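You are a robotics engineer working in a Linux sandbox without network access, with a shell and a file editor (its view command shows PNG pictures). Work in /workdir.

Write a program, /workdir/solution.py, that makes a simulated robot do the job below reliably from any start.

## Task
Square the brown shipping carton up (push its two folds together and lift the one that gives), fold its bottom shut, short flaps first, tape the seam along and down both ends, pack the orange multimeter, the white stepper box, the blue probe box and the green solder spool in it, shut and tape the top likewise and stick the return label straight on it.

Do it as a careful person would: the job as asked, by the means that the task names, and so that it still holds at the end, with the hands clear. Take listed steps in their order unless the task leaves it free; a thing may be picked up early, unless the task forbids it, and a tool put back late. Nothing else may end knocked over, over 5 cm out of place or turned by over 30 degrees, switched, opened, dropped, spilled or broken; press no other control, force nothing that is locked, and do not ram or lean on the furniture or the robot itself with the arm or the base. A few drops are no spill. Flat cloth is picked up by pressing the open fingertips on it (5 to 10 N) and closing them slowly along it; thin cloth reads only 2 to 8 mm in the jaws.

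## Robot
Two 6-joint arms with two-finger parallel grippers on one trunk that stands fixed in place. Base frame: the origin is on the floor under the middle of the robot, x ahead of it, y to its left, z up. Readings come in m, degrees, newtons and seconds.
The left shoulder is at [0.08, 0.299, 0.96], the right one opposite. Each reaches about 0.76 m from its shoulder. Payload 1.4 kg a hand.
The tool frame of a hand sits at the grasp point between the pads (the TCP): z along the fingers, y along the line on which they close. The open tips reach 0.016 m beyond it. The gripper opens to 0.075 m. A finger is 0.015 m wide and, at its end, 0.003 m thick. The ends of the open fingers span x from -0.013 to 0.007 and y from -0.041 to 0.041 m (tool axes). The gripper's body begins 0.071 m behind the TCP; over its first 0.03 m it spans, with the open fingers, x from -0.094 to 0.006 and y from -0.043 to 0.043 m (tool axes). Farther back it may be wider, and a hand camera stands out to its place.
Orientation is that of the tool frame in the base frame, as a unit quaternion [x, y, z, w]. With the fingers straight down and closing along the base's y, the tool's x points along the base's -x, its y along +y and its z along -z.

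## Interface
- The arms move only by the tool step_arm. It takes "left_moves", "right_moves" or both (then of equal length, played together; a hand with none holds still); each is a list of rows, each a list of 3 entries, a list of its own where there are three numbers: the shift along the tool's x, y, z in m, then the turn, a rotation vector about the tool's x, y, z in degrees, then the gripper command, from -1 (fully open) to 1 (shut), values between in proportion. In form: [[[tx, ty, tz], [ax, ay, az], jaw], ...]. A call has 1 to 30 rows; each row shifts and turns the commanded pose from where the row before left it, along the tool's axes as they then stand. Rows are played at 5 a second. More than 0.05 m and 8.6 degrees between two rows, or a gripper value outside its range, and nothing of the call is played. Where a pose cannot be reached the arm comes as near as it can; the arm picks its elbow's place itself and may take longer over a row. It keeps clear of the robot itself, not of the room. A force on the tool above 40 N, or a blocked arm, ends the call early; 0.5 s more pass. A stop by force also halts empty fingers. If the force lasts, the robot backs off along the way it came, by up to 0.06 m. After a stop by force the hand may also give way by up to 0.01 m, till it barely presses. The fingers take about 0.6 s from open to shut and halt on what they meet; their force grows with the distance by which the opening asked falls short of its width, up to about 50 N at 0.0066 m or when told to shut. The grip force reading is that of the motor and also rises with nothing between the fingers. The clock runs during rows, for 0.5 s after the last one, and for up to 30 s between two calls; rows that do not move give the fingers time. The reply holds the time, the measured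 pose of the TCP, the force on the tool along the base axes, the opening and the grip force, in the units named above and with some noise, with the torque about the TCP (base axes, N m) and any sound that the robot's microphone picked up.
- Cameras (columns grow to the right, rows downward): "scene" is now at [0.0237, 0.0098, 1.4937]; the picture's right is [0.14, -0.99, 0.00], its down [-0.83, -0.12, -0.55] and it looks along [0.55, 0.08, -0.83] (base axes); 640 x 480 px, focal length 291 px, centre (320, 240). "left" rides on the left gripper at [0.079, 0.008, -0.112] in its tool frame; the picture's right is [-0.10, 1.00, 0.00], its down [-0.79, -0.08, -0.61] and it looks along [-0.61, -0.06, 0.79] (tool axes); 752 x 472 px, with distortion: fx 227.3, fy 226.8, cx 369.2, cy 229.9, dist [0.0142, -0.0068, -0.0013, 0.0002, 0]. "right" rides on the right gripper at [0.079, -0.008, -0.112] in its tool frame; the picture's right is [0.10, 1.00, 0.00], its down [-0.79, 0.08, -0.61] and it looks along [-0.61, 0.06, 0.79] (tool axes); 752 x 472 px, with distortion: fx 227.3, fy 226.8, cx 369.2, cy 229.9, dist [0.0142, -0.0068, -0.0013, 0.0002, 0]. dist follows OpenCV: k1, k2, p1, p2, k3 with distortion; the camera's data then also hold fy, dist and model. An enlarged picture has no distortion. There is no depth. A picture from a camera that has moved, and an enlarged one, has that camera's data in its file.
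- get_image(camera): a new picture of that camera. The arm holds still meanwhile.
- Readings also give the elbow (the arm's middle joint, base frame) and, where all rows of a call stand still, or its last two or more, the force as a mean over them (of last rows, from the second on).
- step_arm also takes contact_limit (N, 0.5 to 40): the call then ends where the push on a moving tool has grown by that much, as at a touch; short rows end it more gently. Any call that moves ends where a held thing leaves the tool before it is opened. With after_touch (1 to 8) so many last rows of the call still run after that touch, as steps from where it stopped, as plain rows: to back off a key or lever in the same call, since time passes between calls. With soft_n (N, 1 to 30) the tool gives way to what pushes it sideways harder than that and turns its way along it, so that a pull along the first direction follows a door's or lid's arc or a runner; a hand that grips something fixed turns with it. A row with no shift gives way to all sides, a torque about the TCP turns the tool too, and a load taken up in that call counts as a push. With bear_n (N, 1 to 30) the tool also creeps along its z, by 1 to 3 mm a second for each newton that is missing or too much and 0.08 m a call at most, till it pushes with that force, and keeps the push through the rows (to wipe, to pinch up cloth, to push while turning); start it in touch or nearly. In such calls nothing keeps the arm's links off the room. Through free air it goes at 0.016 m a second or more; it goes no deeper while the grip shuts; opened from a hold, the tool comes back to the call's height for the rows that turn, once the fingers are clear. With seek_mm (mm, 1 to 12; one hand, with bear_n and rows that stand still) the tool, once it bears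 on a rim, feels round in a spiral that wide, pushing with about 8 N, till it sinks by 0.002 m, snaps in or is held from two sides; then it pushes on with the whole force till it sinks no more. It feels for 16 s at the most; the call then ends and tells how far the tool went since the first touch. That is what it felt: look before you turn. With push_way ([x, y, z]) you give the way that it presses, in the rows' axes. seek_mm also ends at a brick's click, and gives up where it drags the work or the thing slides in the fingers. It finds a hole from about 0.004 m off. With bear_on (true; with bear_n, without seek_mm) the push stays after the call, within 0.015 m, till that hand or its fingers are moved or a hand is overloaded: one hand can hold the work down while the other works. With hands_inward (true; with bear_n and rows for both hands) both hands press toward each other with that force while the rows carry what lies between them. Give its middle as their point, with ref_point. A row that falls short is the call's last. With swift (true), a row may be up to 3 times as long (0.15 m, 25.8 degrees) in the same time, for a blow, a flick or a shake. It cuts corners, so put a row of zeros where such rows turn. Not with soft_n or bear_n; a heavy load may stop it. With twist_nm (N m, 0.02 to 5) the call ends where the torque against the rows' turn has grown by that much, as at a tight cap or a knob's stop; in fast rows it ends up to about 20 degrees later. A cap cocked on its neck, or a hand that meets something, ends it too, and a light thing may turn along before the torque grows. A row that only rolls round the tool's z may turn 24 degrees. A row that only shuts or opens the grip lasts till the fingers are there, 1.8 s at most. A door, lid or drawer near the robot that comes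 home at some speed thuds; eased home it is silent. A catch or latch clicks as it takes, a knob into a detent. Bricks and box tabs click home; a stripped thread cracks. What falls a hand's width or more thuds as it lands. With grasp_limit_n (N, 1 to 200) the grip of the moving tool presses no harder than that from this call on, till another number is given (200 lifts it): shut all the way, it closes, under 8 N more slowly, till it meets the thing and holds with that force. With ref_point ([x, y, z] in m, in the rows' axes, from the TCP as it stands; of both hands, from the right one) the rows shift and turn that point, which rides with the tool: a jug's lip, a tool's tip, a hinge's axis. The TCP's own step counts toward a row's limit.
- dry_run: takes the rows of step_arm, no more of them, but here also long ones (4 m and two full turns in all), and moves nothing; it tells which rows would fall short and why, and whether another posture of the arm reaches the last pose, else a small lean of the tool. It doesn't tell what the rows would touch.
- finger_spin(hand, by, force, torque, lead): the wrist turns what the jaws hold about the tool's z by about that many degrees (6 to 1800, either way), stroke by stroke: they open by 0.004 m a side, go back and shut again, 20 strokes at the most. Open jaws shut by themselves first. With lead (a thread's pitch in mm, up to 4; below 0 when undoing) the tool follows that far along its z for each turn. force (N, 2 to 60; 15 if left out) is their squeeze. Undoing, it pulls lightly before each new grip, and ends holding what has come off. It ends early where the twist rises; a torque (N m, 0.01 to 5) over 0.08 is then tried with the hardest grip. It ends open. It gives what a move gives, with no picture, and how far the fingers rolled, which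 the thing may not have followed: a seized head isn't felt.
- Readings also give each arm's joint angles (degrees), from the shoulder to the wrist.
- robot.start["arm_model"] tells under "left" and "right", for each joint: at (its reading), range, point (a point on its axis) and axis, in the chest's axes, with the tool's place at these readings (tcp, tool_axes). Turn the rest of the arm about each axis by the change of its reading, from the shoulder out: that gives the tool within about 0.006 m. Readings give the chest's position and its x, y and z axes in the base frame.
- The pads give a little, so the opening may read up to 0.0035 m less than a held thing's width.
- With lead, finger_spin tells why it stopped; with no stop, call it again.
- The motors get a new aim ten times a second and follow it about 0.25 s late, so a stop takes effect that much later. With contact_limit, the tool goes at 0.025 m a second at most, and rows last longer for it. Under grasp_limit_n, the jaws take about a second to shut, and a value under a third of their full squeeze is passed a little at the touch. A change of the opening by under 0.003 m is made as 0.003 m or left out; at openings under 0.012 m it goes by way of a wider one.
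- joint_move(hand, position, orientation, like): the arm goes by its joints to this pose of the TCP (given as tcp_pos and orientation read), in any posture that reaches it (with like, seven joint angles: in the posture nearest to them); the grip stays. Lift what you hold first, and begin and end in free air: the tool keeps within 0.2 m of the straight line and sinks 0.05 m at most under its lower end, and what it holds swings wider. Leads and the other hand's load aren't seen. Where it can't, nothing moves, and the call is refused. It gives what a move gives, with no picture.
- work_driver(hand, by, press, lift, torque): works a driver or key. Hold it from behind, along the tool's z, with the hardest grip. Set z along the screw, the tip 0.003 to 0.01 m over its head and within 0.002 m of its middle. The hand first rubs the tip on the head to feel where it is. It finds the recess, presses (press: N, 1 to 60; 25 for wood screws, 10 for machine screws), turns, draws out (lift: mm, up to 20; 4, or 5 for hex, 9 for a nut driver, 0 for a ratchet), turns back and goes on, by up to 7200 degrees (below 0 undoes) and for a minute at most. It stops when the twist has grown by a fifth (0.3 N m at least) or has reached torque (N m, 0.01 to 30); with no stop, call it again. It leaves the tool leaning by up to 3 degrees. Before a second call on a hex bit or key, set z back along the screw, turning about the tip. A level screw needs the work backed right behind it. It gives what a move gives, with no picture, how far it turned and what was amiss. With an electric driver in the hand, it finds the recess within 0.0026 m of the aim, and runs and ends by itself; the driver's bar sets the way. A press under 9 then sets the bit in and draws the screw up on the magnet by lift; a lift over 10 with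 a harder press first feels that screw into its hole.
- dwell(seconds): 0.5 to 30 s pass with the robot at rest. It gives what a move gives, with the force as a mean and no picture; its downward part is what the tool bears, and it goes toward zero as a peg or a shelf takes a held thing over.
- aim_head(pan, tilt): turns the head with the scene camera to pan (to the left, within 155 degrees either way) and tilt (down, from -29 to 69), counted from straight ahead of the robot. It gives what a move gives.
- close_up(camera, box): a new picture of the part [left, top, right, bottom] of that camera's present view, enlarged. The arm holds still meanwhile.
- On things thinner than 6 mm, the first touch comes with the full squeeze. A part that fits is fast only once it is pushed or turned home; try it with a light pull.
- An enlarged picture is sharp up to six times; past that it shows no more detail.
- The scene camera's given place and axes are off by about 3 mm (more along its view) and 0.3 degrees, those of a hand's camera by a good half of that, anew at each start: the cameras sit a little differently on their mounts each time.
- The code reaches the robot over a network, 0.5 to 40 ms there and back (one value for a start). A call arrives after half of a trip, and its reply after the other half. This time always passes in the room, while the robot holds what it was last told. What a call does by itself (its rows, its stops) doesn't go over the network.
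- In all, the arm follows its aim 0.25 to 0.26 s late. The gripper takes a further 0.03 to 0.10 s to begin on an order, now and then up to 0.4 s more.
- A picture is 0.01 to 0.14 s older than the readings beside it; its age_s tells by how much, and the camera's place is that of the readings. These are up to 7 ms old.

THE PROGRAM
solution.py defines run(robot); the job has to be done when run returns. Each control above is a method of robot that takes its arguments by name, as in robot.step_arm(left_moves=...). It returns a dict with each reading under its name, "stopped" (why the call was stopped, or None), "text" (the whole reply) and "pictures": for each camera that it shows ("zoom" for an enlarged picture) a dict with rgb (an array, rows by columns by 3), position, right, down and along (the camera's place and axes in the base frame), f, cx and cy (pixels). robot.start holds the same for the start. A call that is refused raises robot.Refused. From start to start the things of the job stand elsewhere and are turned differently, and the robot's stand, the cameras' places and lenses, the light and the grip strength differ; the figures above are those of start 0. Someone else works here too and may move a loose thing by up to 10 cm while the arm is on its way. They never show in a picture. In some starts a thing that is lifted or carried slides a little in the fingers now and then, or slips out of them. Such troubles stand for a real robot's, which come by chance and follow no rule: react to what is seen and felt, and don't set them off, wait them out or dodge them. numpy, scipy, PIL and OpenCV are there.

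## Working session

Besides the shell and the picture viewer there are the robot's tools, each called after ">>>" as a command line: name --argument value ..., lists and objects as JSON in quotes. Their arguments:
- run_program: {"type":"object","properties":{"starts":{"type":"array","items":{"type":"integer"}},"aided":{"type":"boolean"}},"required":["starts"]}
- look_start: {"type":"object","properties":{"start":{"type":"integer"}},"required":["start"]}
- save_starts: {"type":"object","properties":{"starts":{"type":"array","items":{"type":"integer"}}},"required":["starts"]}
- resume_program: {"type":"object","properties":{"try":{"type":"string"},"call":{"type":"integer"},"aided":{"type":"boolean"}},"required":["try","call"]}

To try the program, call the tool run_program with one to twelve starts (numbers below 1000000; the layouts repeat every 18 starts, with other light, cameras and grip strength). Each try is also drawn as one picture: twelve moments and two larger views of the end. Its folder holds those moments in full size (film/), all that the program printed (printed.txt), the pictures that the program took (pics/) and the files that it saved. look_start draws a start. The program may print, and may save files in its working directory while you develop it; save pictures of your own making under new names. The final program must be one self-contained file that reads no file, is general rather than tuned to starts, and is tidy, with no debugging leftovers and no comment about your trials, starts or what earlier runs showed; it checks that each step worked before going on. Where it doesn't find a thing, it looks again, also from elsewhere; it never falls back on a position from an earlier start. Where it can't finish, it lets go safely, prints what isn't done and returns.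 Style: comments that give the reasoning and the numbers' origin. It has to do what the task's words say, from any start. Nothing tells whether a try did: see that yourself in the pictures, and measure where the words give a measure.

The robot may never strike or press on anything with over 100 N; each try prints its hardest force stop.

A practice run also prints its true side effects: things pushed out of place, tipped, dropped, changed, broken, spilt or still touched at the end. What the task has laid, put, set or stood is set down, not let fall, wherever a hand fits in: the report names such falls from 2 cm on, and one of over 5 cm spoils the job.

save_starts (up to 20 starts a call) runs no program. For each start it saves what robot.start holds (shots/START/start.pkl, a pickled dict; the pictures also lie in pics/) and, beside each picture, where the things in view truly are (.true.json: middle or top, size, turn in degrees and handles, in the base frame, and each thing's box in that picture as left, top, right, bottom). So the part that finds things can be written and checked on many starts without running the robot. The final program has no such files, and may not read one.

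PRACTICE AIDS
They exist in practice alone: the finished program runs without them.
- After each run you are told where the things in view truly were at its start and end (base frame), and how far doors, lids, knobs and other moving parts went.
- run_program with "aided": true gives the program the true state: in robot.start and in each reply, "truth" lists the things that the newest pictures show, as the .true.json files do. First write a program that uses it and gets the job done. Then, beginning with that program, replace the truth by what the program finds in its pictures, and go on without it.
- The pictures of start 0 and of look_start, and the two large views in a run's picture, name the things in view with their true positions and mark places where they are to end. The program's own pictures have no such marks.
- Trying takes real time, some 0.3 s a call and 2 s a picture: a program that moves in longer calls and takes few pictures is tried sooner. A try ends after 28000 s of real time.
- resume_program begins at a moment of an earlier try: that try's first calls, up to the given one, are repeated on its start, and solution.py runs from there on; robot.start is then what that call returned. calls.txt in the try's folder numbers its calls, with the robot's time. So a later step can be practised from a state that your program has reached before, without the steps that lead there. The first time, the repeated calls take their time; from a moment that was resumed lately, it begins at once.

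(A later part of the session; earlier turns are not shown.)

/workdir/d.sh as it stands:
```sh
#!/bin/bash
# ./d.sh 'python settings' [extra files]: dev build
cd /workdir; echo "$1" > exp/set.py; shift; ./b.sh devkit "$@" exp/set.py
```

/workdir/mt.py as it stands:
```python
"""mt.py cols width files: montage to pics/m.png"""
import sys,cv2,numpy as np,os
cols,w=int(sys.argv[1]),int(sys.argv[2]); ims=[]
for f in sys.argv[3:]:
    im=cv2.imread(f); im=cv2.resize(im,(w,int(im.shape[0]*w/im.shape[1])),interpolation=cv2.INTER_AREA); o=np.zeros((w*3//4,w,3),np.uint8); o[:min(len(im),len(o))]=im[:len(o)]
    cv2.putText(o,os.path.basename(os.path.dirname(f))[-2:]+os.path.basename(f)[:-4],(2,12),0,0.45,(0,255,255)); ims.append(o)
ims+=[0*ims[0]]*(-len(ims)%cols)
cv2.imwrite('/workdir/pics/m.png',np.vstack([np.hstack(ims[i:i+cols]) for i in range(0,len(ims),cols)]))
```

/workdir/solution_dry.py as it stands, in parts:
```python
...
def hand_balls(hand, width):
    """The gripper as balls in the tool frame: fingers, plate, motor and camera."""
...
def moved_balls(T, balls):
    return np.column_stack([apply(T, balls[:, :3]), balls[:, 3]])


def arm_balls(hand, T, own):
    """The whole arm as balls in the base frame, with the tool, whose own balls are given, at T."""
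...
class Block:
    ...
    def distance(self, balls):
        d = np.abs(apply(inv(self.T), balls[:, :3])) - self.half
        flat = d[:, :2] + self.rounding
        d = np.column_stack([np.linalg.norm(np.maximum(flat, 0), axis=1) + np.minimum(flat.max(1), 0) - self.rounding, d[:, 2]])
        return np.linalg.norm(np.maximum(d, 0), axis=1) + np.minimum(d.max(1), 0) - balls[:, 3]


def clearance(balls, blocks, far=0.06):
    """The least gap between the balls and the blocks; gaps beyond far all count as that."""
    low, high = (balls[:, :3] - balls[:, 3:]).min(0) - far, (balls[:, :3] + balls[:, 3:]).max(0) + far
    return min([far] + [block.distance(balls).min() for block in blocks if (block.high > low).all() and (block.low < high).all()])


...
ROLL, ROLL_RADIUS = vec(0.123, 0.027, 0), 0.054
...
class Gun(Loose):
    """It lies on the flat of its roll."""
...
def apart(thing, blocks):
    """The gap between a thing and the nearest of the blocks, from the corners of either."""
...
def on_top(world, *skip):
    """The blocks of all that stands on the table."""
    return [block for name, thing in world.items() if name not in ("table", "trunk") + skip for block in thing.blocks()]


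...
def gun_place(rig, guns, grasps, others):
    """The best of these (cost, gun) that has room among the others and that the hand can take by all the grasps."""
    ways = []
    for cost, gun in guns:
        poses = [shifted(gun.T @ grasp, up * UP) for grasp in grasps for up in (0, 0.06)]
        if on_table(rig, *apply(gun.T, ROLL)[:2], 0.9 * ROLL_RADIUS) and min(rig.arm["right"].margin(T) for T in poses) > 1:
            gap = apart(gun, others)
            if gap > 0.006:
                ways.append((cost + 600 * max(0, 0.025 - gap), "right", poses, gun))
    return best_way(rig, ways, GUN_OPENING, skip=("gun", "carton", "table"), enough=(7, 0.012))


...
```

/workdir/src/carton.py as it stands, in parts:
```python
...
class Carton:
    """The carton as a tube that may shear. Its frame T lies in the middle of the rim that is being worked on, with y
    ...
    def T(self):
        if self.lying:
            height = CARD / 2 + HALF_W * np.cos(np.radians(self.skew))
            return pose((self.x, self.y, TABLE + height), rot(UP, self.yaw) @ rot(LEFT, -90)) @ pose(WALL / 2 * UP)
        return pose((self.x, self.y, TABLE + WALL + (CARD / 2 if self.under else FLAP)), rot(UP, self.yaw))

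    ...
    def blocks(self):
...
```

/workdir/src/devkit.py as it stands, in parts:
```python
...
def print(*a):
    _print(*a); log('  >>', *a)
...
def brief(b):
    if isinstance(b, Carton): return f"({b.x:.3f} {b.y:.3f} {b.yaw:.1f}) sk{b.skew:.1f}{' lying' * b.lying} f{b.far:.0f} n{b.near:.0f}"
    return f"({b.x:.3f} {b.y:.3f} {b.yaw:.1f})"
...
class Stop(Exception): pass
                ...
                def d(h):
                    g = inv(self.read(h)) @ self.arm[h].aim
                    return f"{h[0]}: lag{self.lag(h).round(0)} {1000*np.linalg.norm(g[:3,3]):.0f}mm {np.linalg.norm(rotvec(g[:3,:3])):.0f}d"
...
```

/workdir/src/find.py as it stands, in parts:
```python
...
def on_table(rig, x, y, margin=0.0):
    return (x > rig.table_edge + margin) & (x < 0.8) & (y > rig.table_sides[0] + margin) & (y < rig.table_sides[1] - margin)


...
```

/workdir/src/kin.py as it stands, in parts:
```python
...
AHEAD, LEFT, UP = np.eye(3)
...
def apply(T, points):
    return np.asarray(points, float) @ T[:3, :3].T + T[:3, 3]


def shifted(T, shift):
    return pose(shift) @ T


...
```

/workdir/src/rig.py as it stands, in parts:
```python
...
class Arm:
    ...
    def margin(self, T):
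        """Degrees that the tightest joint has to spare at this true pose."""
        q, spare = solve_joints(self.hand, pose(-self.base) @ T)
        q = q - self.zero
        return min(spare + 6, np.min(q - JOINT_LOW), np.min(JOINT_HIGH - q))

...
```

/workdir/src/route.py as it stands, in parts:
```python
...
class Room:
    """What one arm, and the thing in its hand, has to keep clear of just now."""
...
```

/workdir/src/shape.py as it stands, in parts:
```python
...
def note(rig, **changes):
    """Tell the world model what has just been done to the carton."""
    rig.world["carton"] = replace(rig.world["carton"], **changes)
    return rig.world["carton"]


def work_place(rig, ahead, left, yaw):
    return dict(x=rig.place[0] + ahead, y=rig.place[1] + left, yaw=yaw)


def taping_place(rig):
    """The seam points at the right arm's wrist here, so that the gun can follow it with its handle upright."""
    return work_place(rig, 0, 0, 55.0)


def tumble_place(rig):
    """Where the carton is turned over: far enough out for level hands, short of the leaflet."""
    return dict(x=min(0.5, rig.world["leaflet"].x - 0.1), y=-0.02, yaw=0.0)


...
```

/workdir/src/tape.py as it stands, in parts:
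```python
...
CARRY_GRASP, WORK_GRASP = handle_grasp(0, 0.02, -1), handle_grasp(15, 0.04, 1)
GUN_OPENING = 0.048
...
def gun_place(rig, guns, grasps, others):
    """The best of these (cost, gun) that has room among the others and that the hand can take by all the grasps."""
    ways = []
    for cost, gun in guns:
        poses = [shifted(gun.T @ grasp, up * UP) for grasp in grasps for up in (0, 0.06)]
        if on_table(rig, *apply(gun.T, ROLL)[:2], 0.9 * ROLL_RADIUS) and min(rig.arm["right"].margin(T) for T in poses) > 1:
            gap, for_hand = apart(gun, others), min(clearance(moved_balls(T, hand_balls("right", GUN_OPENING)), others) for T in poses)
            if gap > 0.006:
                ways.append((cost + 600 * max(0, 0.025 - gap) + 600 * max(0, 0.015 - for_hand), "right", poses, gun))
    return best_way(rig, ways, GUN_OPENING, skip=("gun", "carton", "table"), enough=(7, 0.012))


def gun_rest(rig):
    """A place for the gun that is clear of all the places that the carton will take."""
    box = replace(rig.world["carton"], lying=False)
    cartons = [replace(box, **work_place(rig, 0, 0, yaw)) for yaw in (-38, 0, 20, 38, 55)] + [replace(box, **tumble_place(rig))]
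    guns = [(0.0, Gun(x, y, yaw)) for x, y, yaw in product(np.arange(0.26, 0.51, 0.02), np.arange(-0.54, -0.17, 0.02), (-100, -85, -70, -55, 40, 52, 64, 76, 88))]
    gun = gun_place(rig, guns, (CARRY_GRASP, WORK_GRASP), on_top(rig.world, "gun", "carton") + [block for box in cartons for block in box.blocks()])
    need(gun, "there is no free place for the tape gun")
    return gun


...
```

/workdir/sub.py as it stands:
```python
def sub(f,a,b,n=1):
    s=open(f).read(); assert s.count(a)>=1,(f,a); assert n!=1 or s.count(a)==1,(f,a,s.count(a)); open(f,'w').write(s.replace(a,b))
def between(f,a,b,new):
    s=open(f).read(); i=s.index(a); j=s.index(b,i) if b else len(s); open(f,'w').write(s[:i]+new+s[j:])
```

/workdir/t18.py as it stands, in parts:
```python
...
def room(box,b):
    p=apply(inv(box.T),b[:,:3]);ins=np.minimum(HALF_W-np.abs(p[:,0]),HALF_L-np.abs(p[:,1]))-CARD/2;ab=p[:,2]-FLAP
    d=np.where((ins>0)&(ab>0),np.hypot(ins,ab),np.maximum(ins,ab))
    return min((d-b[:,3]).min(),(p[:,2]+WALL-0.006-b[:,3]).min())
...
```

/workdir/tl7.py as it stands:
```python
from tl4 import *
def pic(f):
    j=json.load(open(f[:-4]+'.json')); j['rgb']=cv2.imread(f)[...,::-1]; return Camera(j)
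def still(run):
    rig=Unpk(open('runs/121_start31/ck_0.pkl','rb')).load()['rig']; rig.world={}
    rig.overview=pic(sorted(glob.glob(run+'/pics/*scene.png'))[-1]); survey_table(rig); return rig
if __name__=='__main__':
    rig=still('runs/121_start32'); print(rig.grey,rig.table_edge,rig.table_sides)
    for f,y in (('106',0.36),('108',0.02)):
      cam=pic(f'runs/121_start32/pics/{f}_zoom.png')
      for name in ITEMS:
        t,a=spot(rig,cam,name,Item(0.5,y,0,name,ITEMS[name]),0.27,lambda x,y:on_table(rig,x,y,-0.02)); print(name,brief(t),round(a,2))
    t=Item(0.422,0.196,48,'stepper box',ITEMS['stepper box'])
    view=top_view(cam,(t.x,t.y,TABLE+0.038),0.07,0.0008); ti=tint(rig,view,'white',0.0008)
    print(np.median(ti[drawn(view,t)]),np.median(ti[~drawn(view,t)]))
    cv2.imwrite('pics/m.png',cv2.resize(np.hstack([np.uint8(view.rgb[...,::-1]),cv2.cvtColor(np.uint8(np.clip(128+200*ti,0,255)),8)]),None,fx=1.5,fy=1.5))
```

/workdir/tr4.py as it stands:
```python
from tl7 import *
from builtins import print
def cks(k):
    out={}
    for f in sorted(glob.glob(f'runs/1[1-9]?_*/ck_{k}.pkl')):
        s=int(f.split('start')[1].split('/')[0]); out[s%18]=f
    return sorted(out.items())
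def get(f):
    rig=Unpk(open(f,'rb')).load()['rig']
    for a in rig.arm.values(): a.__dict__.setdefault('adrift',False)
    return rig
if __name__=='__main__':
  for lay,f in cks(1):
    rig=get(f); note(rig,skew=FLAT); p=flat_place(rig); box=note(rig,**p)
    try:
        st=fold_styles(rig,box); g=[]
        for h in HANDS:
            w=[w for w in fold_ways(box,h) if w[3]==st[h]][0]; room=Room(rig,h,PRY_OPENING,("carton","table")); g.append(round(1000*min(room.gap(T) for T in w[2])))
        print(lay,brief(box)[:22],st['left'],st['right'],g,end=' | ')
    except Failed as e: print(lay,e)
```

>>> resume_program --try "134_start50" --call 943

```text
start 50: the program ran to its end; ended at 2267 s after 115 calls; force stops 0; side effects: none; picture: runs/137_start50/film.png
truly, at the start (base frame, m): brown shipping carton middle [0.487, -0.029, 0.742], turned -80.0 degrees; orange multimeter middle [0.541, 0.323, 0.755], turned 102.0 degrees; brown shipping carton inside top [0.448, -0.036, 0.818], turned -80.0 degrees; white stepper box middle [0.422, 0.196, 0.759], turned 138.0 degrees; blue probe box middle [0.529, 0.183, 0.752], turned 104.0 degrees; green solder spool middle [0.523, -0.552, 0.754], turned -2.0 degrees; return label middle [0.657, 0.189, 0.815], turned -89.0 degrees; brown shipping carton front bottom flap middle [0.405, -0.044, 0.742], turned to 0.0 degrees (shut 90.0, open 0.0); brown shipping carton left bottom flap middle [0.402, -0.008, 0.748], turned to 0.0 degrees (shut 90.0, open 0.0); brown shipping carton back bottom flap middle [0.431, -0.191, 0.751], turned to 0.0 degrees (shut 90.0, open 0.0); brown shipping carton left wall middle [0.481, 0.006, 0.748], turned to 2.0 degrees (shut 90.0, open 0.0); brown shipping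 carton back wall middle [0.514, -0.176, 0.751], turned to 178.0 degrees (shut 90.0, open 0.0); white sleeve middle [0.449, 0.436, 0.762], turned 90.0 degrees; white sleeve middle [0.449, 0.462, 0.762], turned 90.0 degrees; brown shipping carton left top flap middle [0.56, 0.02, 0.748], turned to 0.0 degrees (shut 90.0, open 0.0); brown shipping carton front top flap middle [0.57, -0.014, 0.742], turned to 0.0 degrees (shut 90.0, open 0.0)
truly, at the end (base frame, m): brown shipping carton middle [0.512, 0.033, 0.787], turned -38.0 degrees; return label middle [0.484, -0.002, 0.835], turned -129.0 degrees; red thumb nut middle [0.408, 0.584, 0.746], turned -90.0 degrees; red thumb nut middle [0.408, 0.64, 0.746], turned -90.0 degrees; white sleeve middle [0.449, 0.514, 0.762], turned 90.0 degrees; white sleeve middle [0.449, 0.488, 0.762], turned 90.0 degrees; white sleeve middle [0.449, 0.462, 0.762], turned 90.0 degrees; red thumb nut middle [0.459, 0.584, 0.746], turned -90.0 degrees; blue tape gun middle [0.37, -0.313, 0.769], turned -56.0 degrees; white sleeve middle [0.449, 0.436, 0.762], turned 90.0 degrees; red thumb nut middle [0.459, 0.64, 0.746], turned -90.0 degrees; ball castor middle [0.494, 0.475, 0.765], turned -90.0 degrees; digit tube middle [0.507, -0.669, 0.778], turned -82.0 degrees; digit tube middle [0.507, -0.715, 0.778], turned -104.0 degrees; lithium cell middle [0.538, 0.475, 0.759], turned -90.0 degrees; green microcontroller board middle [0.532, 0.61, 0.746], turned -86.0 degrees
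truly, parts that move: brown shipping carton front bottom flap turns from 90 (shut) to 0 (open) degrees: 0 at the start, 0 to 0 on the way, 0 at the end; brown shipping carton left bottom flap turns from 90 (shut) to 0 (open) degrees: 0 at the start, 0 to 0 on the way, 0 at the end; brown shipping carton back bottom flap turns from 90 (shut) to 0 (open) degrees: 0 at the start, 0 to 90 on the way, 90 at the end; brown shipping carton left wall turns from 90 (shut) to 0 (open) degrees: 2 at the start, 2 to 89 on the way, 89 at the end; brown shipping carton back wall turns from 90 (shut) to 0 (open) degrees: 178 at the start, 91 to 178 on the way, 91 at the end; brown shipping carton left top flap turns from 90 (shut) to 0 (open) degrees: 0 at the start, 0 to 89.9 on the way, 89.7 at the end; brown shipping carton front top flap turns from 90 (shut) to 0 (open) degrees: 0 at the start, 0 to 90.3 on the way, 90.1 at the end; brown shipping carton right top flap turns from 90 (shut) to 0 (open) degrees: 89.9 at the start, 89.8 to 89.9 on the way, 89.8 at the end
the label is 0.7 degrees off the seam
```

```bash
cd /workdir && cat runs/137*/log.txt | cut -c1-150; python3 mt.py 2 760 runs/137*/s_*step1[67].png
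```

```text
== 16 lay the label on [call 943 t 2076]
   label 967 [ 3. -0.] 0.3
     (0.461 -0.034 52.4) sk0.4 f90 n90 | 
== 17 press it down [call 984 t 2165]
  >> the label is 0.7 degrees off the seam
     (0.460 -0.033 52.4) sk0.4 f90 n90 | 
== end [call 1058 t 2267]
```

View /workdir/pics/m.png

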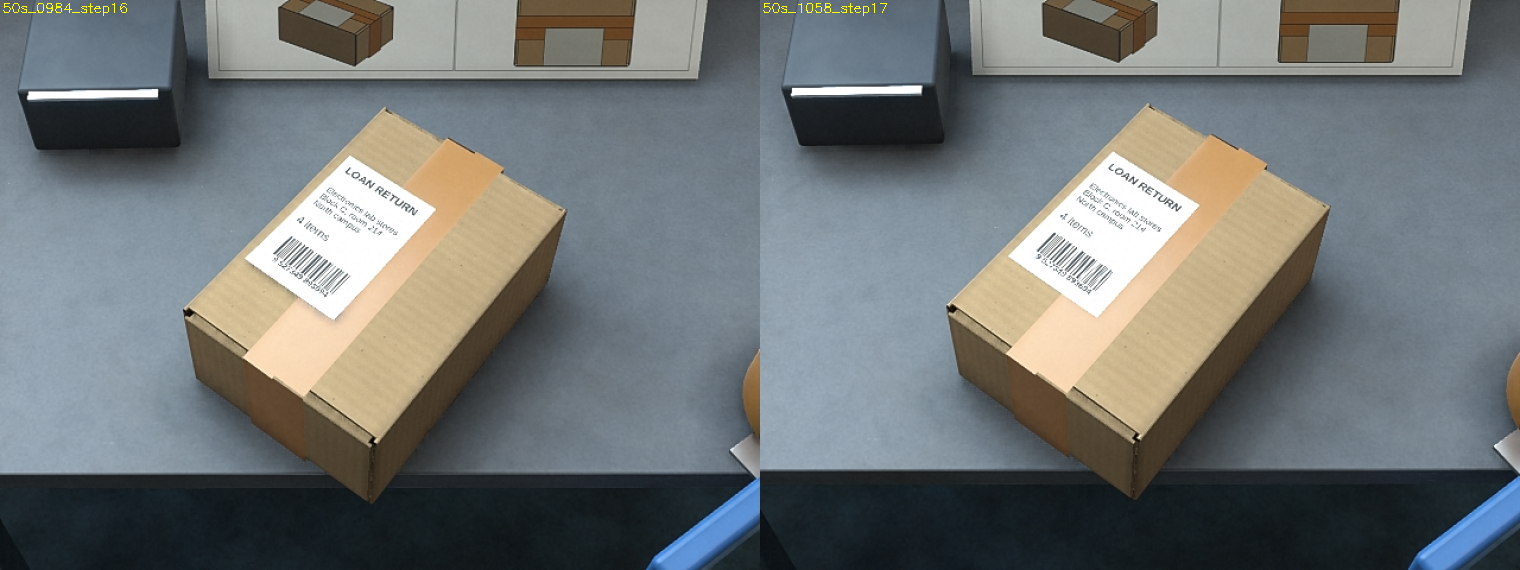

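```bash
cd /workdir && cat > ts3.py <<'E'
from tr4 import *
for lay,f in cks(3):
    if lay not in (4,15): continue
    rig=get(f); arm=rig.arm['right']
    print(lay,{k:brief(v) for k,v in rig.world.items() if k in('gun','spool')},rig.table_edge,rig.table_sides,rig.place)
    box = replace(rig.world["carton"], lying=False)
    cartons = [replace(box, **work_place(rig, 0, 0, yaw)) for yaw in (-38, 0, 20, 38, 55)] + [replace(box, **tumble_place(rig))]
    others=on_top(rig.world, "gun", "carton") + [block for box in cartons for block in box.blocks()]
    tp=Carton(**taping_place(rig),far=45,near=45,left=90,right=90).blocks()+on_top(rig.world,'gun','carton')
    L=[]
    for x, y, yaw in product(np.arange(0.26, 0.51, 0.01), np.arange(-0.54, -0.17, 0.01), list(range(-110,-45,8))+list(range(36,100,8))):
        g=Gun(x,y,yaw)
        if not on_table(rig, *apply(g.T, ROLL)[:2], 0.9 * ROLL_RADIUS): continue
        poses=[shifted(g.T @ grasp, up * UP) for grasp in (CARRY_GRASP,WORK_GRASP) for up in (0, 0.06)]
        m=min(arm.margin(T) for T in poses)
        if m<2: continue
        gap=apart(g,others)
        if gap<0.004: continue
        h=min(clearance(moved_balls(T, hand_balls("right", GUN_OPENING)), tp) for T in poses)
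        L.append((round(min(1000*gap,1000*h,m+5)),brief(g),round(m),round(1000*gap),round(1000*h)))
    for l in sorted(L)[::-1][:7]: print(l)
E
python3 ts3.py
```

```text
4 {'gun': '(0.413 -0.229 5.3)', 'spool': '(0.362 -0.356 0.0)'} 0.29400000000000004 [np.float64(-0.386), np.float64(0.582)] (np.float64(0.445), -0.03)
(23, '(0.320 -0.180 -46.0)', 18, 25, 57)
(22, '(0.330 -0.180 -46.0)', 17, 25, 52)
(20, '(0.340 -0.180 -46.0)', 15, 26, 46)
(19, '(0.350 -0.180 -46.0)', 14, 28, 40)
(19, '(0.340 -0.190 -46.0)', 14, 19, 54)
(19, '(0.330 -0.190 -46.0)', 15, 19, 60)
(19, '(0.320 -0.190 -46.0)', 16, 19, 59)
15 {'gun': '(0.473 -0.294 10.4)', 'spool': '(0.445 -0.363 0.0)'} 0.3380000000000001 [np.float64(-0.4319999999999999), np.float64(0.5280000000000002)] (np.float64(0.4630000000000001), -0.03)
(17, '(0.420 -0.210 -54.0)', 12, 18, 27)
(16, '(0.320 -0.180 -70.0)', 36, 16, 48)
(15, '(0.430 -0.220 -54.0)', 10, 17, 30)
(15, '(0.430 -0.210 -54.0)', 12, 15, 21)
(15, '(0.420 -0.200 -54.0)', 14, 15, 19)
(15, '(0.400 -0.180 -46.0)', 10, 23, 22)
(15, '(0.390 -0.180 -46.0)', 10, 17, 28)
```

```bash
cd /workdir && python3 - <<'E'
from sub import *
sub('src/tape.py','(-100, -85, -70, -55, 40, 52, 64, 76, 88)','(-100, -85, -70, -56, -46, 40, 52, 64, 76, 88)')
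E
./d.sh 'FROM, UNTIL, TRIES, VERBOSE = None, 18, 4, False; watch_held()'
cat > ts3.py <<'E'
from tr4 import *
for lay,f in cks(3):
    rig=get(f); g=gun_rest(rig); arm=rig.arm['right']
    note(rig,**taping_place(rig),far=45,near=45,left=90,right=90,skew=0); room=Room(rig,'right',GUN_OPENING,('gun','table'))
    B=arm_balls('right',g.T@WORK_GRASP,room.own); d=sorted((b.distance(B).min(),b.name,int(b.distance(B).argmin())-len(room.own)) for b in room.blocks)[0]
    print(lay,brief(g),[round(arm.margin(g.T@G)) for G in (CARRY_GRASP,WORK_GRASP)],round(1000*d[0]),d[1:],round(1000*apart(g,on_top(rig.world,'gun'))),end=' | ')
E
python3 ts3.py
```

```text
0 (0.260 -0.220 -46.0) [34, 18] 13 ("arms' plate", -155) 27 | 1 (0.260 -0.520 52.0) [32, 46] 15 ('bench', -148) 53 | 2 (0.260 -0.400 40.0) [36, 18] 20 ("arms' plate", 11) 38 | 3 (0.300 -0.260 -56.0) [42, 11] 20 ("arms' plate", 11) 34 | 4 (0.320 -0.180 -46.0) [52, 18] 13 ('near wall', 1) 25 | 7 (0.260 -0.460 40.0) [39, 31] 20 ("arms' plate", 10) 50 | 9 (0.260 -0.200 -56.0) [30, 27] 18 ("arms' plate", -155) 36 | 10 (0.300 -0.200 -46.0) [45, 20] 20 ("arms' plate", 11) 28 | 11 (0.260 -0.460 40.0) [43, 27] 20 ("arms' plate", 10) 60 | 12 (0.260 -0.260 -56.0) [30, 20] 18 ("arms' plate", -155) 34 | 13 (0.300 -0.180 -46.0) [46, 21] 20 ("arms' plate", 10) 31 | 14 (0.300 -0.260 -56.0) [43, 11] 20 ("arms' plate", 11) 60 | 15 (0.320 -0.180 -70.0) [36, 42] 4 ('near wall', 2) 16 | 16 (0.260 -0.260 -46.0) [35, 7] 13 ("arms' plate", -155) 49 | 17 (0.260 -0.180 -46.0) [35, 28] 13 ("arms' plate", -155) 29 | 
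```

```bash
cd /workdir && python3 - <<'E'
from sub import *
sub('src/tape.py','''            gap, for_hand = apart(gun, others), min(clearance(moved_balls(T, hand_balls("right", GUN_OPENING)), others) for T in poses)
            if gap > 0.006:
                ways.append((cost + 600 * max(0, 0.025 - gap) + 600 * max(0, 0.015 - for_hand), "right", poses, gun))
''','''            gap = apart(gun, others)
            if gap > 0.006:
                for_arm = min(clearance(arm_balls("right", T, hand_balls("right", GUN_OPENING)), others) for T in poses[::2])
                ways.append((cost + 600 * max(0, 0.025 - gap) + 400 * max(0, 0.012 - for_arm), "right", poses, gun))
''')
sub('src/tape.py','skip=("gun", "carton", "table"), enough=(7, 0.012))','skip=("gun", "carton", "table"), enough=(10, 0.012))')
E
./d.sh 'FROM, UNTIL, TRIES, VERBOSE = None, 18, 4, False; watch_held()'; python3 ts3.py
```

```text
0 (0.260 -0.220 -46.0) [34, 18] 13 ("arms' plate", -155) 27 | 1 (0.260 -0.520 40.0) [44, 34] 18 ('bench', -147) 53 | 2 (0.260 -0.400 40.0) [36, 18] 20 ("arms' plate", 11) 38 | 3 (0.300 -0.260 -56.0) [42, 11] 20 ("arms' plate", 11) 34 | 4 (0.320 -0.180 -46.0) [52, 18] 13 ('near wall', 1) 25 | 7 (0.260 -0.480 52.0) [34, 40] 14 ('bench', -148) 50 | 9 (0.260 -0.200 -56.0) [30, 27] 18 ("arms' plate", -155) 36 | 10 (0.300 -0.200 -46.0) [45, 20] 20 ("arms' plate", 11) 28 | 11 (0.260 -0.480 52.0) [37, 42] 14 ('bench', -148) 49 | 12 (0.260 -0.260 -56.0) [30, 20] 18 ("arms' plate", -155) 34 | 13 (0.300 -0.180 -46.0) [46, 21] 20 ("arms' plate", 10) 31 | 14 (0.300 -0.260 -56.0) [43, 11] 20 ("arms' plate", 11) 60 | 15 (0.340 -0.360 52.0) [55, 9] 18 ('bench', -155) 17 | 16 (0.260 -0.240 -46.0) [35, 13] 13 ("arms' plate", -155) 60 | 17 (0.260 -0.180 -46.0) [35, 28] 13 ("arms' plate", -155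) 29 | 
```

>>> run_program --starts '[39,40,41,42,43,44]' --aided true

```text
start 39: the program ran to its end; ended at 1526 s after 698 calls; force stops 0; side effects: none; picture: runs/138_start39/film.png
truly, at the start (base frame, m): brown shipping carton middle [0.488, -0.007, 0.742], turned -68.0 degrees; orange multimeter middle [0.455, 0.197, 0.755], turned -74.0 degrees; brown shipping carton inside top [0.451, -0.022, 0.818], turned -68.0 degrees; white stepper box middle [0.573, 0.225, 0.759], turned -19.0 degrees; blue probe box middle [0.497, 0.356, 0.752], turned -65.0 degrees; green solder spool middle [0.5, -0.49, 0.754], turned 175.0 degrees; return label middle [0.692, 0.257, 0.815], turned -61.0 degrees; white sleeve middle [0.449, 0.538, 0.762], turned 90.0 degrees; white sleeve middle [0.449, 0.564, 0.762], turned 90.0 degrees; white sleeve middle [0.449, 0.512, 0.762], turned 90.0 degrees; red thumb nut middle [0.408, 0.634, 0.746], turned -90.0 degrees; white sleeve middle [0.449, 0.486, 0.762], turned 90.0 degrees; brown shipping carton front bottom flap middle [0.41, -0.039, 0.742], turned to 0.0 degrees (shut 90.0, open 0.0); brown shipping carton left bottom flap middle [0.401, -0.005, 0.748], turned to 0.0 degrees (shut 90.0, open 0.0); brown shipping carton back bottom flap middle [0.467, -0.178, 0.751], turned to 0.0 degrees (shut 90.0, open 0.0); ball castor middle [0.494, 0.525, 0.765], turned -90.0 degrees
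truly, at the end (base frame, m): brown shipping carton middle [0.448, -0.062, 0.861], turned -46.0 degrees; orange multimeter middle [0.455, 0.197, 0.755], turned -74.0 degrees; brown shipping carton inside top [0.504, -0.009, 0.901], turned -46.0 degrees; white stepper box middle [0.573, 0.225, 0.759], turned -19.0 degrees; blue probe box middle [0.497, 0.356, 0.752], turned -65.0 degrees; green solder spool middle [0.501, -0.491, 0.754], turned 175.0 degrees; return label middle [0.692, 0.257, 0.815], turned -61.0 degrees; red thumb nut middle [0.408, 0.634, 0.746], turned -90.0 degrees; white sleeve middle [0.449, 0.564, 0.762], turned 90.0 degrees; white sleeve middle [0.449, 0.538, 0.762], turned 90.0 degrees; white sleeve middle [0.449, 0.512, 0.762], turned 90.0 degrees; white sleeve middle [0.449, 0.486, 0.762], turned 90.0 degrees; red thumb nut middle [0.408, 0.69, 0.746], turned -90.0 degrees; ball castor middle [0.494, 0.525, 0.765], turned -90.0 degrees; blue tape gun middle [0.38, -0.327, 0.769], turned -57.0 degrees; red thumb nut middle [0.459, 0.634, 0.746], turned -90.0 degrees
truly, parts that move: brown shipping carton front bottom flap turns from 90 (shut) to 0 (open) degrees: 0 at the start, -13.4 to 77.9 on the way, 33.3 at the end; brown shipping carton left bottom flap turns from 90 (shut) to 0 (open) degrees: 0 at the start, 0 to 128.5 on the way, 85 at the end; brown shipping carton back bottom flap turns from 90 (shut) to 0 (open) degrees: 0 at the start, -10 to 69.5 on the way, 30.5 at the end; brown shipping carton left wall turns from 90 (shut) to 0 (open) degrees: 2 at the start, 2 to 135 on the way, 89.9 at the end; brown shipping carton back wall turns from 90 (shut) to 0 (open) degrees: 178 at the start, 45 to 178 on the way, 90.1 at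 the end; brown shipping carton left top flap turns from 90 (shut) to 0 (open) degrees: 0 at the start, 0 to 0.3 on the way, 0.2 at the end; brown shipping carton front top flap turns from 90 (shut) to 0 (open) degrees: 0 at the start, -4.1 to 2.1 on the way, 0 at the end; brown shipping carton back top flap turns from 90 (shut) to 0 (open) degrees: -0 at the start, -7.3 to 4.8 on the way, 1.2 at the end
mishap: stopped in row 5 (left hand): the held thing left the tool; the commanded pose is now the measured one
mishap: stopped in row 4 (left hand): the arm was blocked; the commanded pose is now the measured one
mishap: stopped in row 4 (left hand): the arm was blocked; the commanded pose is now the measured one
mishap: stopped in row 4 (left hand): the arm was blocked; the commanded pose is now the measured one
mishap: stopped in row 4 (left hand): the arm was blocked; the commanded pose is now the measured one

start 40: the program ran to its end; ended at 560 s after 279 calls; force stops 0; side effects: none; picture: runs/138_start40/film.png
truly, at the start (base frame, m): brown shipping carton middle [0.468, 0.128, 0.742], turned -78.0 degrees; orange multimeter middle [0.406, 0.39, 0.755], turned 167.0 degrees; brown shipping carton inside top [0.43, 0.12, 0.818], turned -78.0 degrees; white stepper box middle [0.376, 0.506, 0.759], turned -147.0 degrees; blue probe box middle [0.531, 0.438, 0.752], turned -86.0 degrees; green solder spool middle [0.371, -0.354, 0.754], turned -171.0 degrees; return label middle [0.637, 0.428, 0.815], turned -111.0 degrees; brown shipping carton back bottom flap middle [0.417, -0.036, 0.751], turned to 0.0 degrees (shut 90.0, open 0.0); brown shipping carton front bottom flap middle [0.386, 0.111, 0.742], turned to 0.0 degrees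 (shut 90.0, open 0.0); brown shipping carton left bottom flap middle [0.383, 0.146, 0.748], turned to 0.0 degrees (shut 90.0, open 0.0); brown shipping carton back wall middle [0.499, -0.018, 0.751], turned to 178.0 degrees (shut 90.0, open 0.0); brown shipping carton left wall middle [0.461, 0.163, 0.748], turned to 2.0 degrees (shut 90.0, open 0.0); brown shipping carton left top flap middle [0.539, 0.179, 0.748], turned to 0.0 degrees (shut 90.0, open 0.0); brown shipping carton back top flap middle [0.581, -0.001, 0.751], turned to 0.0 degrees (shut 90.0, open 0.0); blue tape gun middle [0.508, -0.203, 0.769], turned 5.0 degrees; brown shipping carton front top flap middle [0.55, 0.146, 0.742], turned to 0.0 degrees (shut 90.0, open 0.0)
truly, at the end (base frame, m): brown shipping carton middle [0.483, 0.163, 0.742], turned -85.0 degrees; orange multimeter middle [0.406, 0.39, 0.755], turned 167.0 degrees; brown shipping carton inside top [0.443, 0.16, 0.818], turned -85.0 degrees; white stepper box middle [0.376, 0.506, 0.759], turned -147.0 degrees; blue probe box middle [0.531, 0.438, 0.752], turned -86.0 degrees; green solder spool middle [0.371, -0.354, 0.754], turned -171.0 degrees; return label middle [0.637, 0.428, 0.815], turned -111.0 degrees; white sleeve middle [0.399, 0.636, 0.762], turned 90.0 degrees; white sleeve middle [0.399, 0.662, 0.762], turned 90.0 degrees; white sleeve middle [0.399, 0.688, 0.762], turned 90.0 degrees; digit tube middle [0.457, -0.561, 0.778], turned -65.0 degrees; digit tube middle [0.457, -0.515, 0.778], turned -104.0 degrees; white sleeve middle [0.399, 0.714, 0.762], turned 90.0 degrees; digit tube middle [0.457, -0.469, 0.778], turned -82.0 degrees; ball castor middle [0.444, 0.675, 0.765], turned -90.0 degrees; digit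 tube middle [0.509, -0.561, 0.778], turned -118.0 degrees
truly, parts that move: brown shipping carton back bottom flap turns from 90 (shut) to 0 (open) degrees: 0 at the start, 0 to 0 on the way, 0 at the end; brown shipping carton front bottom flap turns from 90 (shut) to 0 (open) degrees: 0 at the start, 0 to 0.1 on the way, 0.1 at the end; brown shipping carton left bottom flap turns from 90 (shut) to 0 (open) degrees: 0 at the start, 0 to 0 on the way, 0 at the end; brown shipping carton back wall turns from 90 (shut) to 0 (open) degrees: 178 at the start, 178 to 178 on the way, 178 at the end; brown shipping carton left wall turns from 90 (shut) to 0 (open) degrees: 2 at the start, 2 to 2 on the way, 2 at the end; brown shipping carton left top flap turns from 90 (shut) to 0 (open) degrees: 0 at the start, 0 to 0 on the way, 0 at the end; brown shipping carton back top flap turns from 90 (shut) to 0 (open) degrees: 0 at the start, 0 to 0 on the way, 0 at the end; brown shipping carton front top flap turns from 90 (shut) to 0 (open) degrees: 0 at the start, 0 to 0 on the way, 0 at the end
mishap: there is no room at the carton's folds
mishap: there is no room at the carton's folds
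mishap: there is no room at the carton's folds
mishap: there is no room at the carton's folds

start 41: the program ran to its end; ended at 2468 s after 1148 calls; force stops 1, the hardest at 40 N; side effects: none; picture: runs/138_start41/film.png
truly, at the start (base frame, m): brown shipping carton middle [0.34, 0.013, 0.742], turned -86.0 degrees; orange multimeter middle [0.475, 0.228, 0.755], turned -163.0 degrees; brown shipping carton inside top [0.301, 0.01, 0.818], turned -86.0 degrees; white stepper box middle [0.349, 0.25, 0.759], turned -44.0 degrees; blue probe box middle [0.374, 0.361, 0.752], turned 50.0 degrees; green solder spool middle [0.411, -0.458, 0.754], turned -84.0 degrees; return label middle [0.584, 0.27, 0.815], turned -96.0 degrees; brown shipping carton front bottom flap middle [0.256, 0.007, 0.742], turned to 0.0 degrees (shut 90.0, open 0.0); brown shipping carton left bottom flap middle [0.258, 0.042, 0.748], turned to 0.0 degrees (shut 90.0, open 0.0); brown shipping carton back bottom flap middle [0.267, -0.143, 0.751], turned to 0.0 degrees (shut 90.0, open 0.0); brown shipping carton left wall middle [0.338, 0.048, 0.748], turned to 2.0 degrees (shut 90.0, open 0.0); brown shipping carton back wall middle [0.351, -0.137, 0.751], turned to 178.0 degrees (shut 90.0, open 0.0); brown shipping carton front top flap middle [0.424, 0.019, 0.742], turned to 0.0 degrees (shut 90.0, open 0.0); brown shipping carton left top flap middle [0.417, 0.053, 0.748], turned to 0.0 degrees (shut 90.0, open 0.0); brown shipping carton back top flap middle [0.434, -0.131, 0.751], turned to 0.0 degrees (shut 90.0, open 0.0); white sleeve middle [0.349, 0.486, 0.762], turned 90.0 degrees
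truly, at the end (base frame, m): brown shipping carton middle [0.497, 0.047, 0.787], turned -35.0 degrees; return label middle [0.478, 0.007, 0.835], turned -126.0 degrees; white sleeve middle [0.349, 0.564, 0.762], turned 90.0 degrees; white sleeve middle [0.349, 0.538, 0.762], turned 90.0 degrees; white sleeve middle [0.349, 0.512, 0.762], turned 90.0 degrees; white sleeve middle [0.349, 0.486, 0.762], turned 90.0 degrees; digit tube middle [0.407, -0.619, 0.778], turned -82.0 degrees; red thumb nut middle [0.308, 0.634, 0.746], turned -90.0 degrees; ball castor middle [0.394, 0.525, 0.765], turned -90.0 degrees; digit tube middle [0.407, -0.665, 0.778], turned -104.0 degrees; red thumb nut middle [0.359, 0.634, 0.746], turned -90.0 degrees; red thumb nut middle [0.308, 0.69, 0.746], turned -90.0 degrees; digit tube middle [0.407, -0.711, 0.778], turned -65.0 degrees; digit tube middle [0.459, -0.619, 0.778], turned -95.0 degrees; red thumb nut middle [0.359, 0.69, 0.746], turned -90.0 degrees; lithium cell middle [0.438, 0.525, 0.759], turned -90.0 degrees
truly, parts that move: brown shipping carton front bottom flap turns from 90 (shut) to 0 (open) degrees: 0 at the start, -19 to 90.3 on the way, 90 at the end; brown shipping carton left bottom flap turns from 90 (shut) to 0 (open) degrees: 0 at the start, 0 to 129.8 on the way, 89.7 at the end; brown shipping carton back bottom flap turns from 90 (shut) to 0 (open) degrees: 0 at the start, -13.6 to 90.3 on the way, 90 at the end; brown shipping carton left wall turns from 90 (shut) to 0 (open) degrees: 2 at the start, 2 to 135 on the way, 87.7 at the end; brown shipping carton back wall turns from 90 (shut) to 0 (open) degrees: 178 at the start, 45 to 178 on the way, 92.3 at the end; brown shipping carton front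 top flap turns from 90 (shut) to 0 (open) degrees: 0 at the start, -8.1 to 90.3 on the way, 90.1 at the end; brown shipping carton left top flap turns from 90 (shut) to 0 (open) degrees: 0 at the start, 0 to 115.6 on the way, 89.8 at the end; brown shipping carton back top flap turns from 90 (shut) to 0 (open) degrees: 0 at the start, -5.2 to 90.3 on the way, 89.8 at the end
mishap: stopped in row 7 (left hand): the held thing left the tool; the commanded pose is now the measured one
mishap: the short flaps have not gone down
mishap: a long flap has not stayed bent
mishap: a long flap has not stayed bent
mishap: the far flap has not gone down
the label is 1.6 degrees off the seam

start 42: the program ran to its end; ended at 2464 s after 1123 calls; force stops 1, the hardest at 40 N; side effects: none; picture: runs/138_start42/film.png
truly, at the start (base frame, m): brown shipping carton middle [0.487, 0.075, 0.742], turned -90.0 degrees; orange multimeter middle [0.468, 0.266, 0.755], turned 180.0 degrees; brown shipping carton inside top [0.447, 0.075, 0.818], turned -90.0 degrees; white stepper box middle [0.345, 0.412, 0.759], turned -2.0 degrees; blue probe box middle [0.33, 0.307, 0.752], turned -10.0 degrees; green solder spool middle [0.534, -0.452, 0.754], turned 135.0 degrees; return label middle [0.597, 0.31, 0.815], turned -90.0 degrees; brown shipping carton back bottom flap middle [0.403, -0.075, 0.751], turned to 0.0 degrees (shut 90.0, open 0.0); white sleeve middle [0.399, 0.536, 0.762], turned 90.0 degrees; brown shipping carton left bottom flap middle [0.407, 0.11, 0.748], turned to 0.0 degrees (shut 90.0, open 0.0); white sleeve middle [0.399, 0.562, 0.762], turned 90.0 degrees; brown shipping carton front bottom flap middle [0.403, 0.075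, 0.742], turned to 0.0 degrees (shut 90.0, open 0.0); label feeder middle [0.623, 0.31, 0.777], turned -90.0 degrees; brown shipping carton left wall middle [0.487, 0.11, 0.748], turned to 2.0 degrees (shut 90.0, open 0.0); ball castor middle [0.444, 0.575, 0.765], turned -90.0 degrees; white sleeve middle [0.399, 0.588, 0.762], turned 90.0 degrees
truly, at the end (base frame, m): brown shipping carton middle [0.493, 0.038, 0.787], turned -37.0 degrees; orange multimeter middle [0.439, 0.024, 0.762], turned -127.0 degrees; white stepper box middle [0.413, -0.027, 0.765], turned 55.0 degrees; blue probe box middle [0.522, -0.039, 0.759], turned -125.0 degrees; green solder spool middle [0.473, -0.067, 0.761], turned -172.0 degrees; return label middle [0.468, 0.0, 0.835], turned -127.0 degrees; white sleeve middle [0.399, 0.562, 0.762], turned 90.0 degrees; white sleeve middle [0.399, 0.588, 0.762], turned 90.0 degrees; white sleeve middle [0.399, 0.536, 0.762], turned 90.0 degrees; white sleeve middle [0.399, 0.614, 0.762], turned 90.0 degrees; digit tube middle [0.457, -0.569, 0.778], turned -82.0 degrees; digit tube middle [0.457, -0.615, 0.778], turned -104.0 degrees; red thumb nut middle [0.358, 0.684, 0.746], turned -90.0 degrees; ball castor middle [0.444, 0.575, 0.765], turned -90.0 degrees; digit tube middle [0.457, -0.661, 0.778], turned -65.0 degrees; red thumb nut middle [0.409, 0.684, 0.746], turned -90.0 degrees
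truly, parts that move: brown shipping carton back bottom flap turns from 90 (shut) to 0 (open) degrees: 0 at the start, -7.4 to 90.3 on the way, 90 at the end; brown shipping carton left bottom flap turns from 90 (shut) to 0 (open) degrees: 0 at the start, 0 to 131.2 on the way, 89.7 at the end; brown shipping carton front bottom flap turns from 90 (shut) to 0 (open) degrees: 0 at the start, -12 to 90.3 on the way, 90 at the end; brown shipping carton left wall turns from 90 (shut) to 0 (open) degrees: 2 at the start, 2 to 135 on the way, 87.5 at the end; brown shipping carton back wall turns from 90 (shut) to 0 (open) degrees: 178 at the start, 45 to 178 on the way, 92.5 at the end; brown shipping carton left top flap turns from 90 (shut) to 0 (open) degrees: 0 at the start, 0 to 117.3 on the way, 89.9 at the end; brown shipping carton front top flap turns from 90 (shut) to 0 (open) degrees: 0 at the start, -9.7 to 90.3 on the way, 90.2 at the end; brown shipping carton right bottom flap turns from 90 (shut) to 0 (open) degrees: -0 at the start, -0 to 127.3 on the way, 89.7 at the end
mishap: stopped in row 2 (left hand): the arm was blocked; the commanded pose is now the measured one
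mishap: the stepper box cannot be reached
mishap: the probe box is nowhere to be seen
the label is 0.8 degrees off the seam

start 43: the program ran to its end; ended at 2098 s after 1006 calls; force stops 1, the hardest at 40 N; side effects: none; picture: runs/138_start43/film.png
truly, at the start (base frame, m): brown shipping carton middle [0.437, 0.075, 0.742], turned -90.0 degrees; orange multimeter middle [0.376, 0.244, 0.755], turned 78.0 degrees; brown shipping carton inside top [0.397, 0.075, 0.818], turned -90.0 degrees; white stepper box middle [0.372, 0.457, 0.759], turned 54.0 degrees; blue probe box middle [0.339, 0.369, 0.752], turned 60.0 degrees; green solder spool middle [0.449, -0.453, 0.754], turned -12.0 degrees; return label middle [0.547, 0.31, 0.815], turned -90.0 degrees; brown shipping carton back bottom flap middle [0.353, -0.075, 0.751], turned to 0.0 degrees (shut 90.0, open 0.0); brown shipping carton front bottom flap middle [0.353, 0.075, 0.742], turned to 0.0 degrees (shut 90.0, open 0.0); brown shipping carton left bottom flap middle [0.357, 0.11, 0.748], turned to 0.0 degrees (shut 90.0, open 0.0); brown shipping carton back wall middle [0.437, -0.075, 0.751], turned to 178.0 degrees (shut 90.0, open 0.0); white sleeve middle [0.349, 0.536, 0.762], turned 90.0 degrees; white sleeve middle [0.349, 0.562, 0.762], turned 90.0 degrees; white sleeve middle [0.349, 0.588, 0.762], turned 90.0 degrees; brown shipping carton left wall middle [0.437, 0.11, 0.748], turned to 2.0 degrees (shut 90.0, open 0.0); white sleeve middle [0.349, 0.614, 0.762], turned 90.0 degrees
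truly, at the end (base frame, m): brown shipping carton middle [0.491, 0.03, 0.787], turned -37.0 degrees; orange multimeter middle [0.438, 0.024, 0.762], turned 53.0 degrees; brown shipping carton inside top [0.445, -0.031, 0.748], turned -37.0 degrees; white stepper box middle [0.404, -0.019, 0.766], turned 53.0 degrees; blue probe box middle [0.521, -0.032, 0.759], turned -129.0 degrees; return label middle [0.468, -0.007, 0.835], turned -127.0 degrees; white sleeve middle [0.349, 0.562, 0.762], turned 90.0 degrees; white sleeve middle [0.349, 0.536, 0.762], turned 90.0 degrees; white sleeve middle [0.349, 0.588, 0.762], turned 90.0 degrees; digit tube middle [0.407, -0.569, 0.778], turned -82.0 degrees; white sleeve middle [0.349, 0.614, 0.762], turned 90.0 degrees; digit tube middle [0.407, -0.615, 0.778], turned -104.0 degrees; ball castor middle [0.394, 0.575, 0.765], turned -90.0 degrees; digit tube middle [0.407, -0.661, 0.778], turned -65.0 degrees; red thumb nut middle [0.308, 0.684, 0.746], turned -90.0 degrees; digit tube middle [0.459, -0.569, 0.778], turned -95.0 degrees
truly, parts that move: brown shipping carton back bottom flap turns from 90 (shut) to 0 (open) degrees: 0 at the start, -14.5 to 90.3 on the way, 90 at the end; brown shipping carton front bottom flap turns from 90 (shut) to 0 (open) degrees: 0 at the start, -11.1 to 90.3 on the way, 90 at the end; brown shipping carton left bottom flap turns from 90 (shut) to 0 (open) degrees: 0 at the start, 0 to 129 on the way, 89.7 at the end; brown shipping carton back wall turns from 90 (shut) to 0 (open) degrees: 178 at the start, 45 to 178 on the way, 92.3 at the end; brown shipping carton left wall turns from 90 (shut) to 0 (open) degrees: 2 at the start, 2 to 105.2 on the way, 87.7 at the end;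 brown shipping carton back top flap turns from 90 (shut) to 0 (open) degrees: 0 at the start, -1.9 to 90.3 on the way, 89.8 at the end; brown shipping carton left top flap turns from 90 (shut) to 0 (open) degrees: 0 at the start, 0 to 115.1 on the way, 89.8 at the end; brown shipping carton front top flap turns from 90 (shut) to 0 (open) degrees: 0 at the start, -10.3 to 90.3 on the way, 90.1 at the end
mishap: the left hand has missed the probe box
the label is 0.4 degrees off the seam

start 44: the program ran to its end; ended at 2140 s after 1013 calls; force stops 3, the hardest at 40 N; side effects: none; picture: runs/138_start44/film.png
truly, at the start (base frame, m): brown shipping carton middle [0.397, 0.103, 0.742], turned -91.0 degrees; orange multimeter middle [0.434, 0.44, 0.755], turned 166.0 degrees; brown shipping carton inside top [0.357, 0.103, 0.818], turned -91.0 degrees; white stepper box middle [0.338, 0.399, 0.759], turned -118.0 degrees; blue probe box middle [0.316, 0.287, 0.752], turned 146.0 degrees; green solder spool middle [0.39, -0.402, 0.754], turned -159.0 degrees; return label middle [0.546, 0.382, 0.815], turned -109.0 degrees; digit tube middle [0.407, -0.519, 0.778], turned -82.0 degrees; digit tube middle [0.459, -0.519, 0.778], turned -95.0 degrees; brown shipping carton left bottom flap middle [0.318, 0.139, 0.748], turned to 0.0 degrees (shut 90.0, open 0.0); digit tube middle [0.407, -0.565, 0.778], turned -104.0 degrees; blue tape gun middle [0.452, -0.249, 0.769], turned -5.0 degrees; brown shipping carton left wall middle [0.398, 0.138, 0.748], turned to 2.0 degrees (shut 90.0, open 0.0); digit tube middle [0.459, -0.565, 0.778], turned -78.0 degrees; brown shipping carton front bottom flap middle [0.313, 0.104, 0.742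], turned to 0.0 degrees (shut 90.0, open 0.0); tube rack middle [0.433, -0.565, 0.748], turned -90.0 degrees
truly, at the end (base frame, m): brown shipping carton middle [0.485, 0.025, 0.787], turned -36.0 degrees; orange multimeter middle [0.443, 0.013, 0.762], turned 54.0 degrees; brown shipping carton inside top [0.44, -0.037, 0.748], turned -36.0 degrees; white stepper box middle [0.404, -0.029, 0.766], turned 144.0 degrees; blue probe box middle [0.516, -0.047, 0.759], turned 53.0 degrees; return label middle [0.462, -0.012, 0.835], turned -127.0 degrees; digit tube middle [0.407, -0.565, 0.778], turned -104.0 degrees; white sleeve middle [0.349, 0.586, 0.762], turned 90.0 degrees; digit tube middle [0.407, -0.519, 0.778], turned -82.0 degrees; digit tube middle [0.407, -0.611, 0.778], turned -65.0 degrees; white sleeve middle [0.349, 0.612, 0.762], turned 90.0 degrees; white sleeve middle [0.349, 0.638, 0.762], turned 90.0 degrees; white sleeve middle [0.349, 0.664, 0.762], turned 90.0 degrees; ball castor middle [0.394, 0.625, 0.765], turned -90.0 degrees; digit tube middle [0.459, -0.565, 0.778], turned -78.0 degrees; digit tube middle [0.459, -0.519, 0.778], turned -95.0 degrees
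truly, parts that move: brown shipping carton left bottom flap turns from 90 (shut) to 0 (open) degrees: 0 at the start, 0 to 128.4 on the way, 89.7 at the end; brown shipping carton left wall turns from 90 (shut) to 0 (open) degrees: 2 at the start, 2 to 135 on the way, 87.5 at the end; brown shipping carton front bottom flap turns from 90 (shut) to 0 (open) degrees: 0 at the start, -15.3 to 90.3 on the way, 90 at the end; brown shipping carton left top flap turns from 90 (shut) to 0 (open) degrees: 0 at the start, 0 to 114.6 on the way, 89.8 at the end; brown shipping carton front top flap turns from 90 (shut) to 0 (open) degrees: 0 at the start, -9.5 to 90.3 on the way, 90.1 at the end; brown shipping carton back top flap turns from 90 (shut) to 0 (open) degrees: 0 at the start, -1.2 to 90.3 on the way, 89.8 at the end; brown shipping carton back wall turns from 90 (shut) to 0 (open) degrees: 178 at the start, 45 to 178 on the way, 92.5 at the end; brown shipping carton back bottom flap turns from 90 (shut) to 0 (open) degrees: 0 at the start, -14 to 90.3 on the way, 90 at the end
mishap: it found no way there; nothing moved
mishap: it found no way there; nothing moved
mishap: it found no way there; nothing moved
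the label is 0.6 degrees off the seam
```

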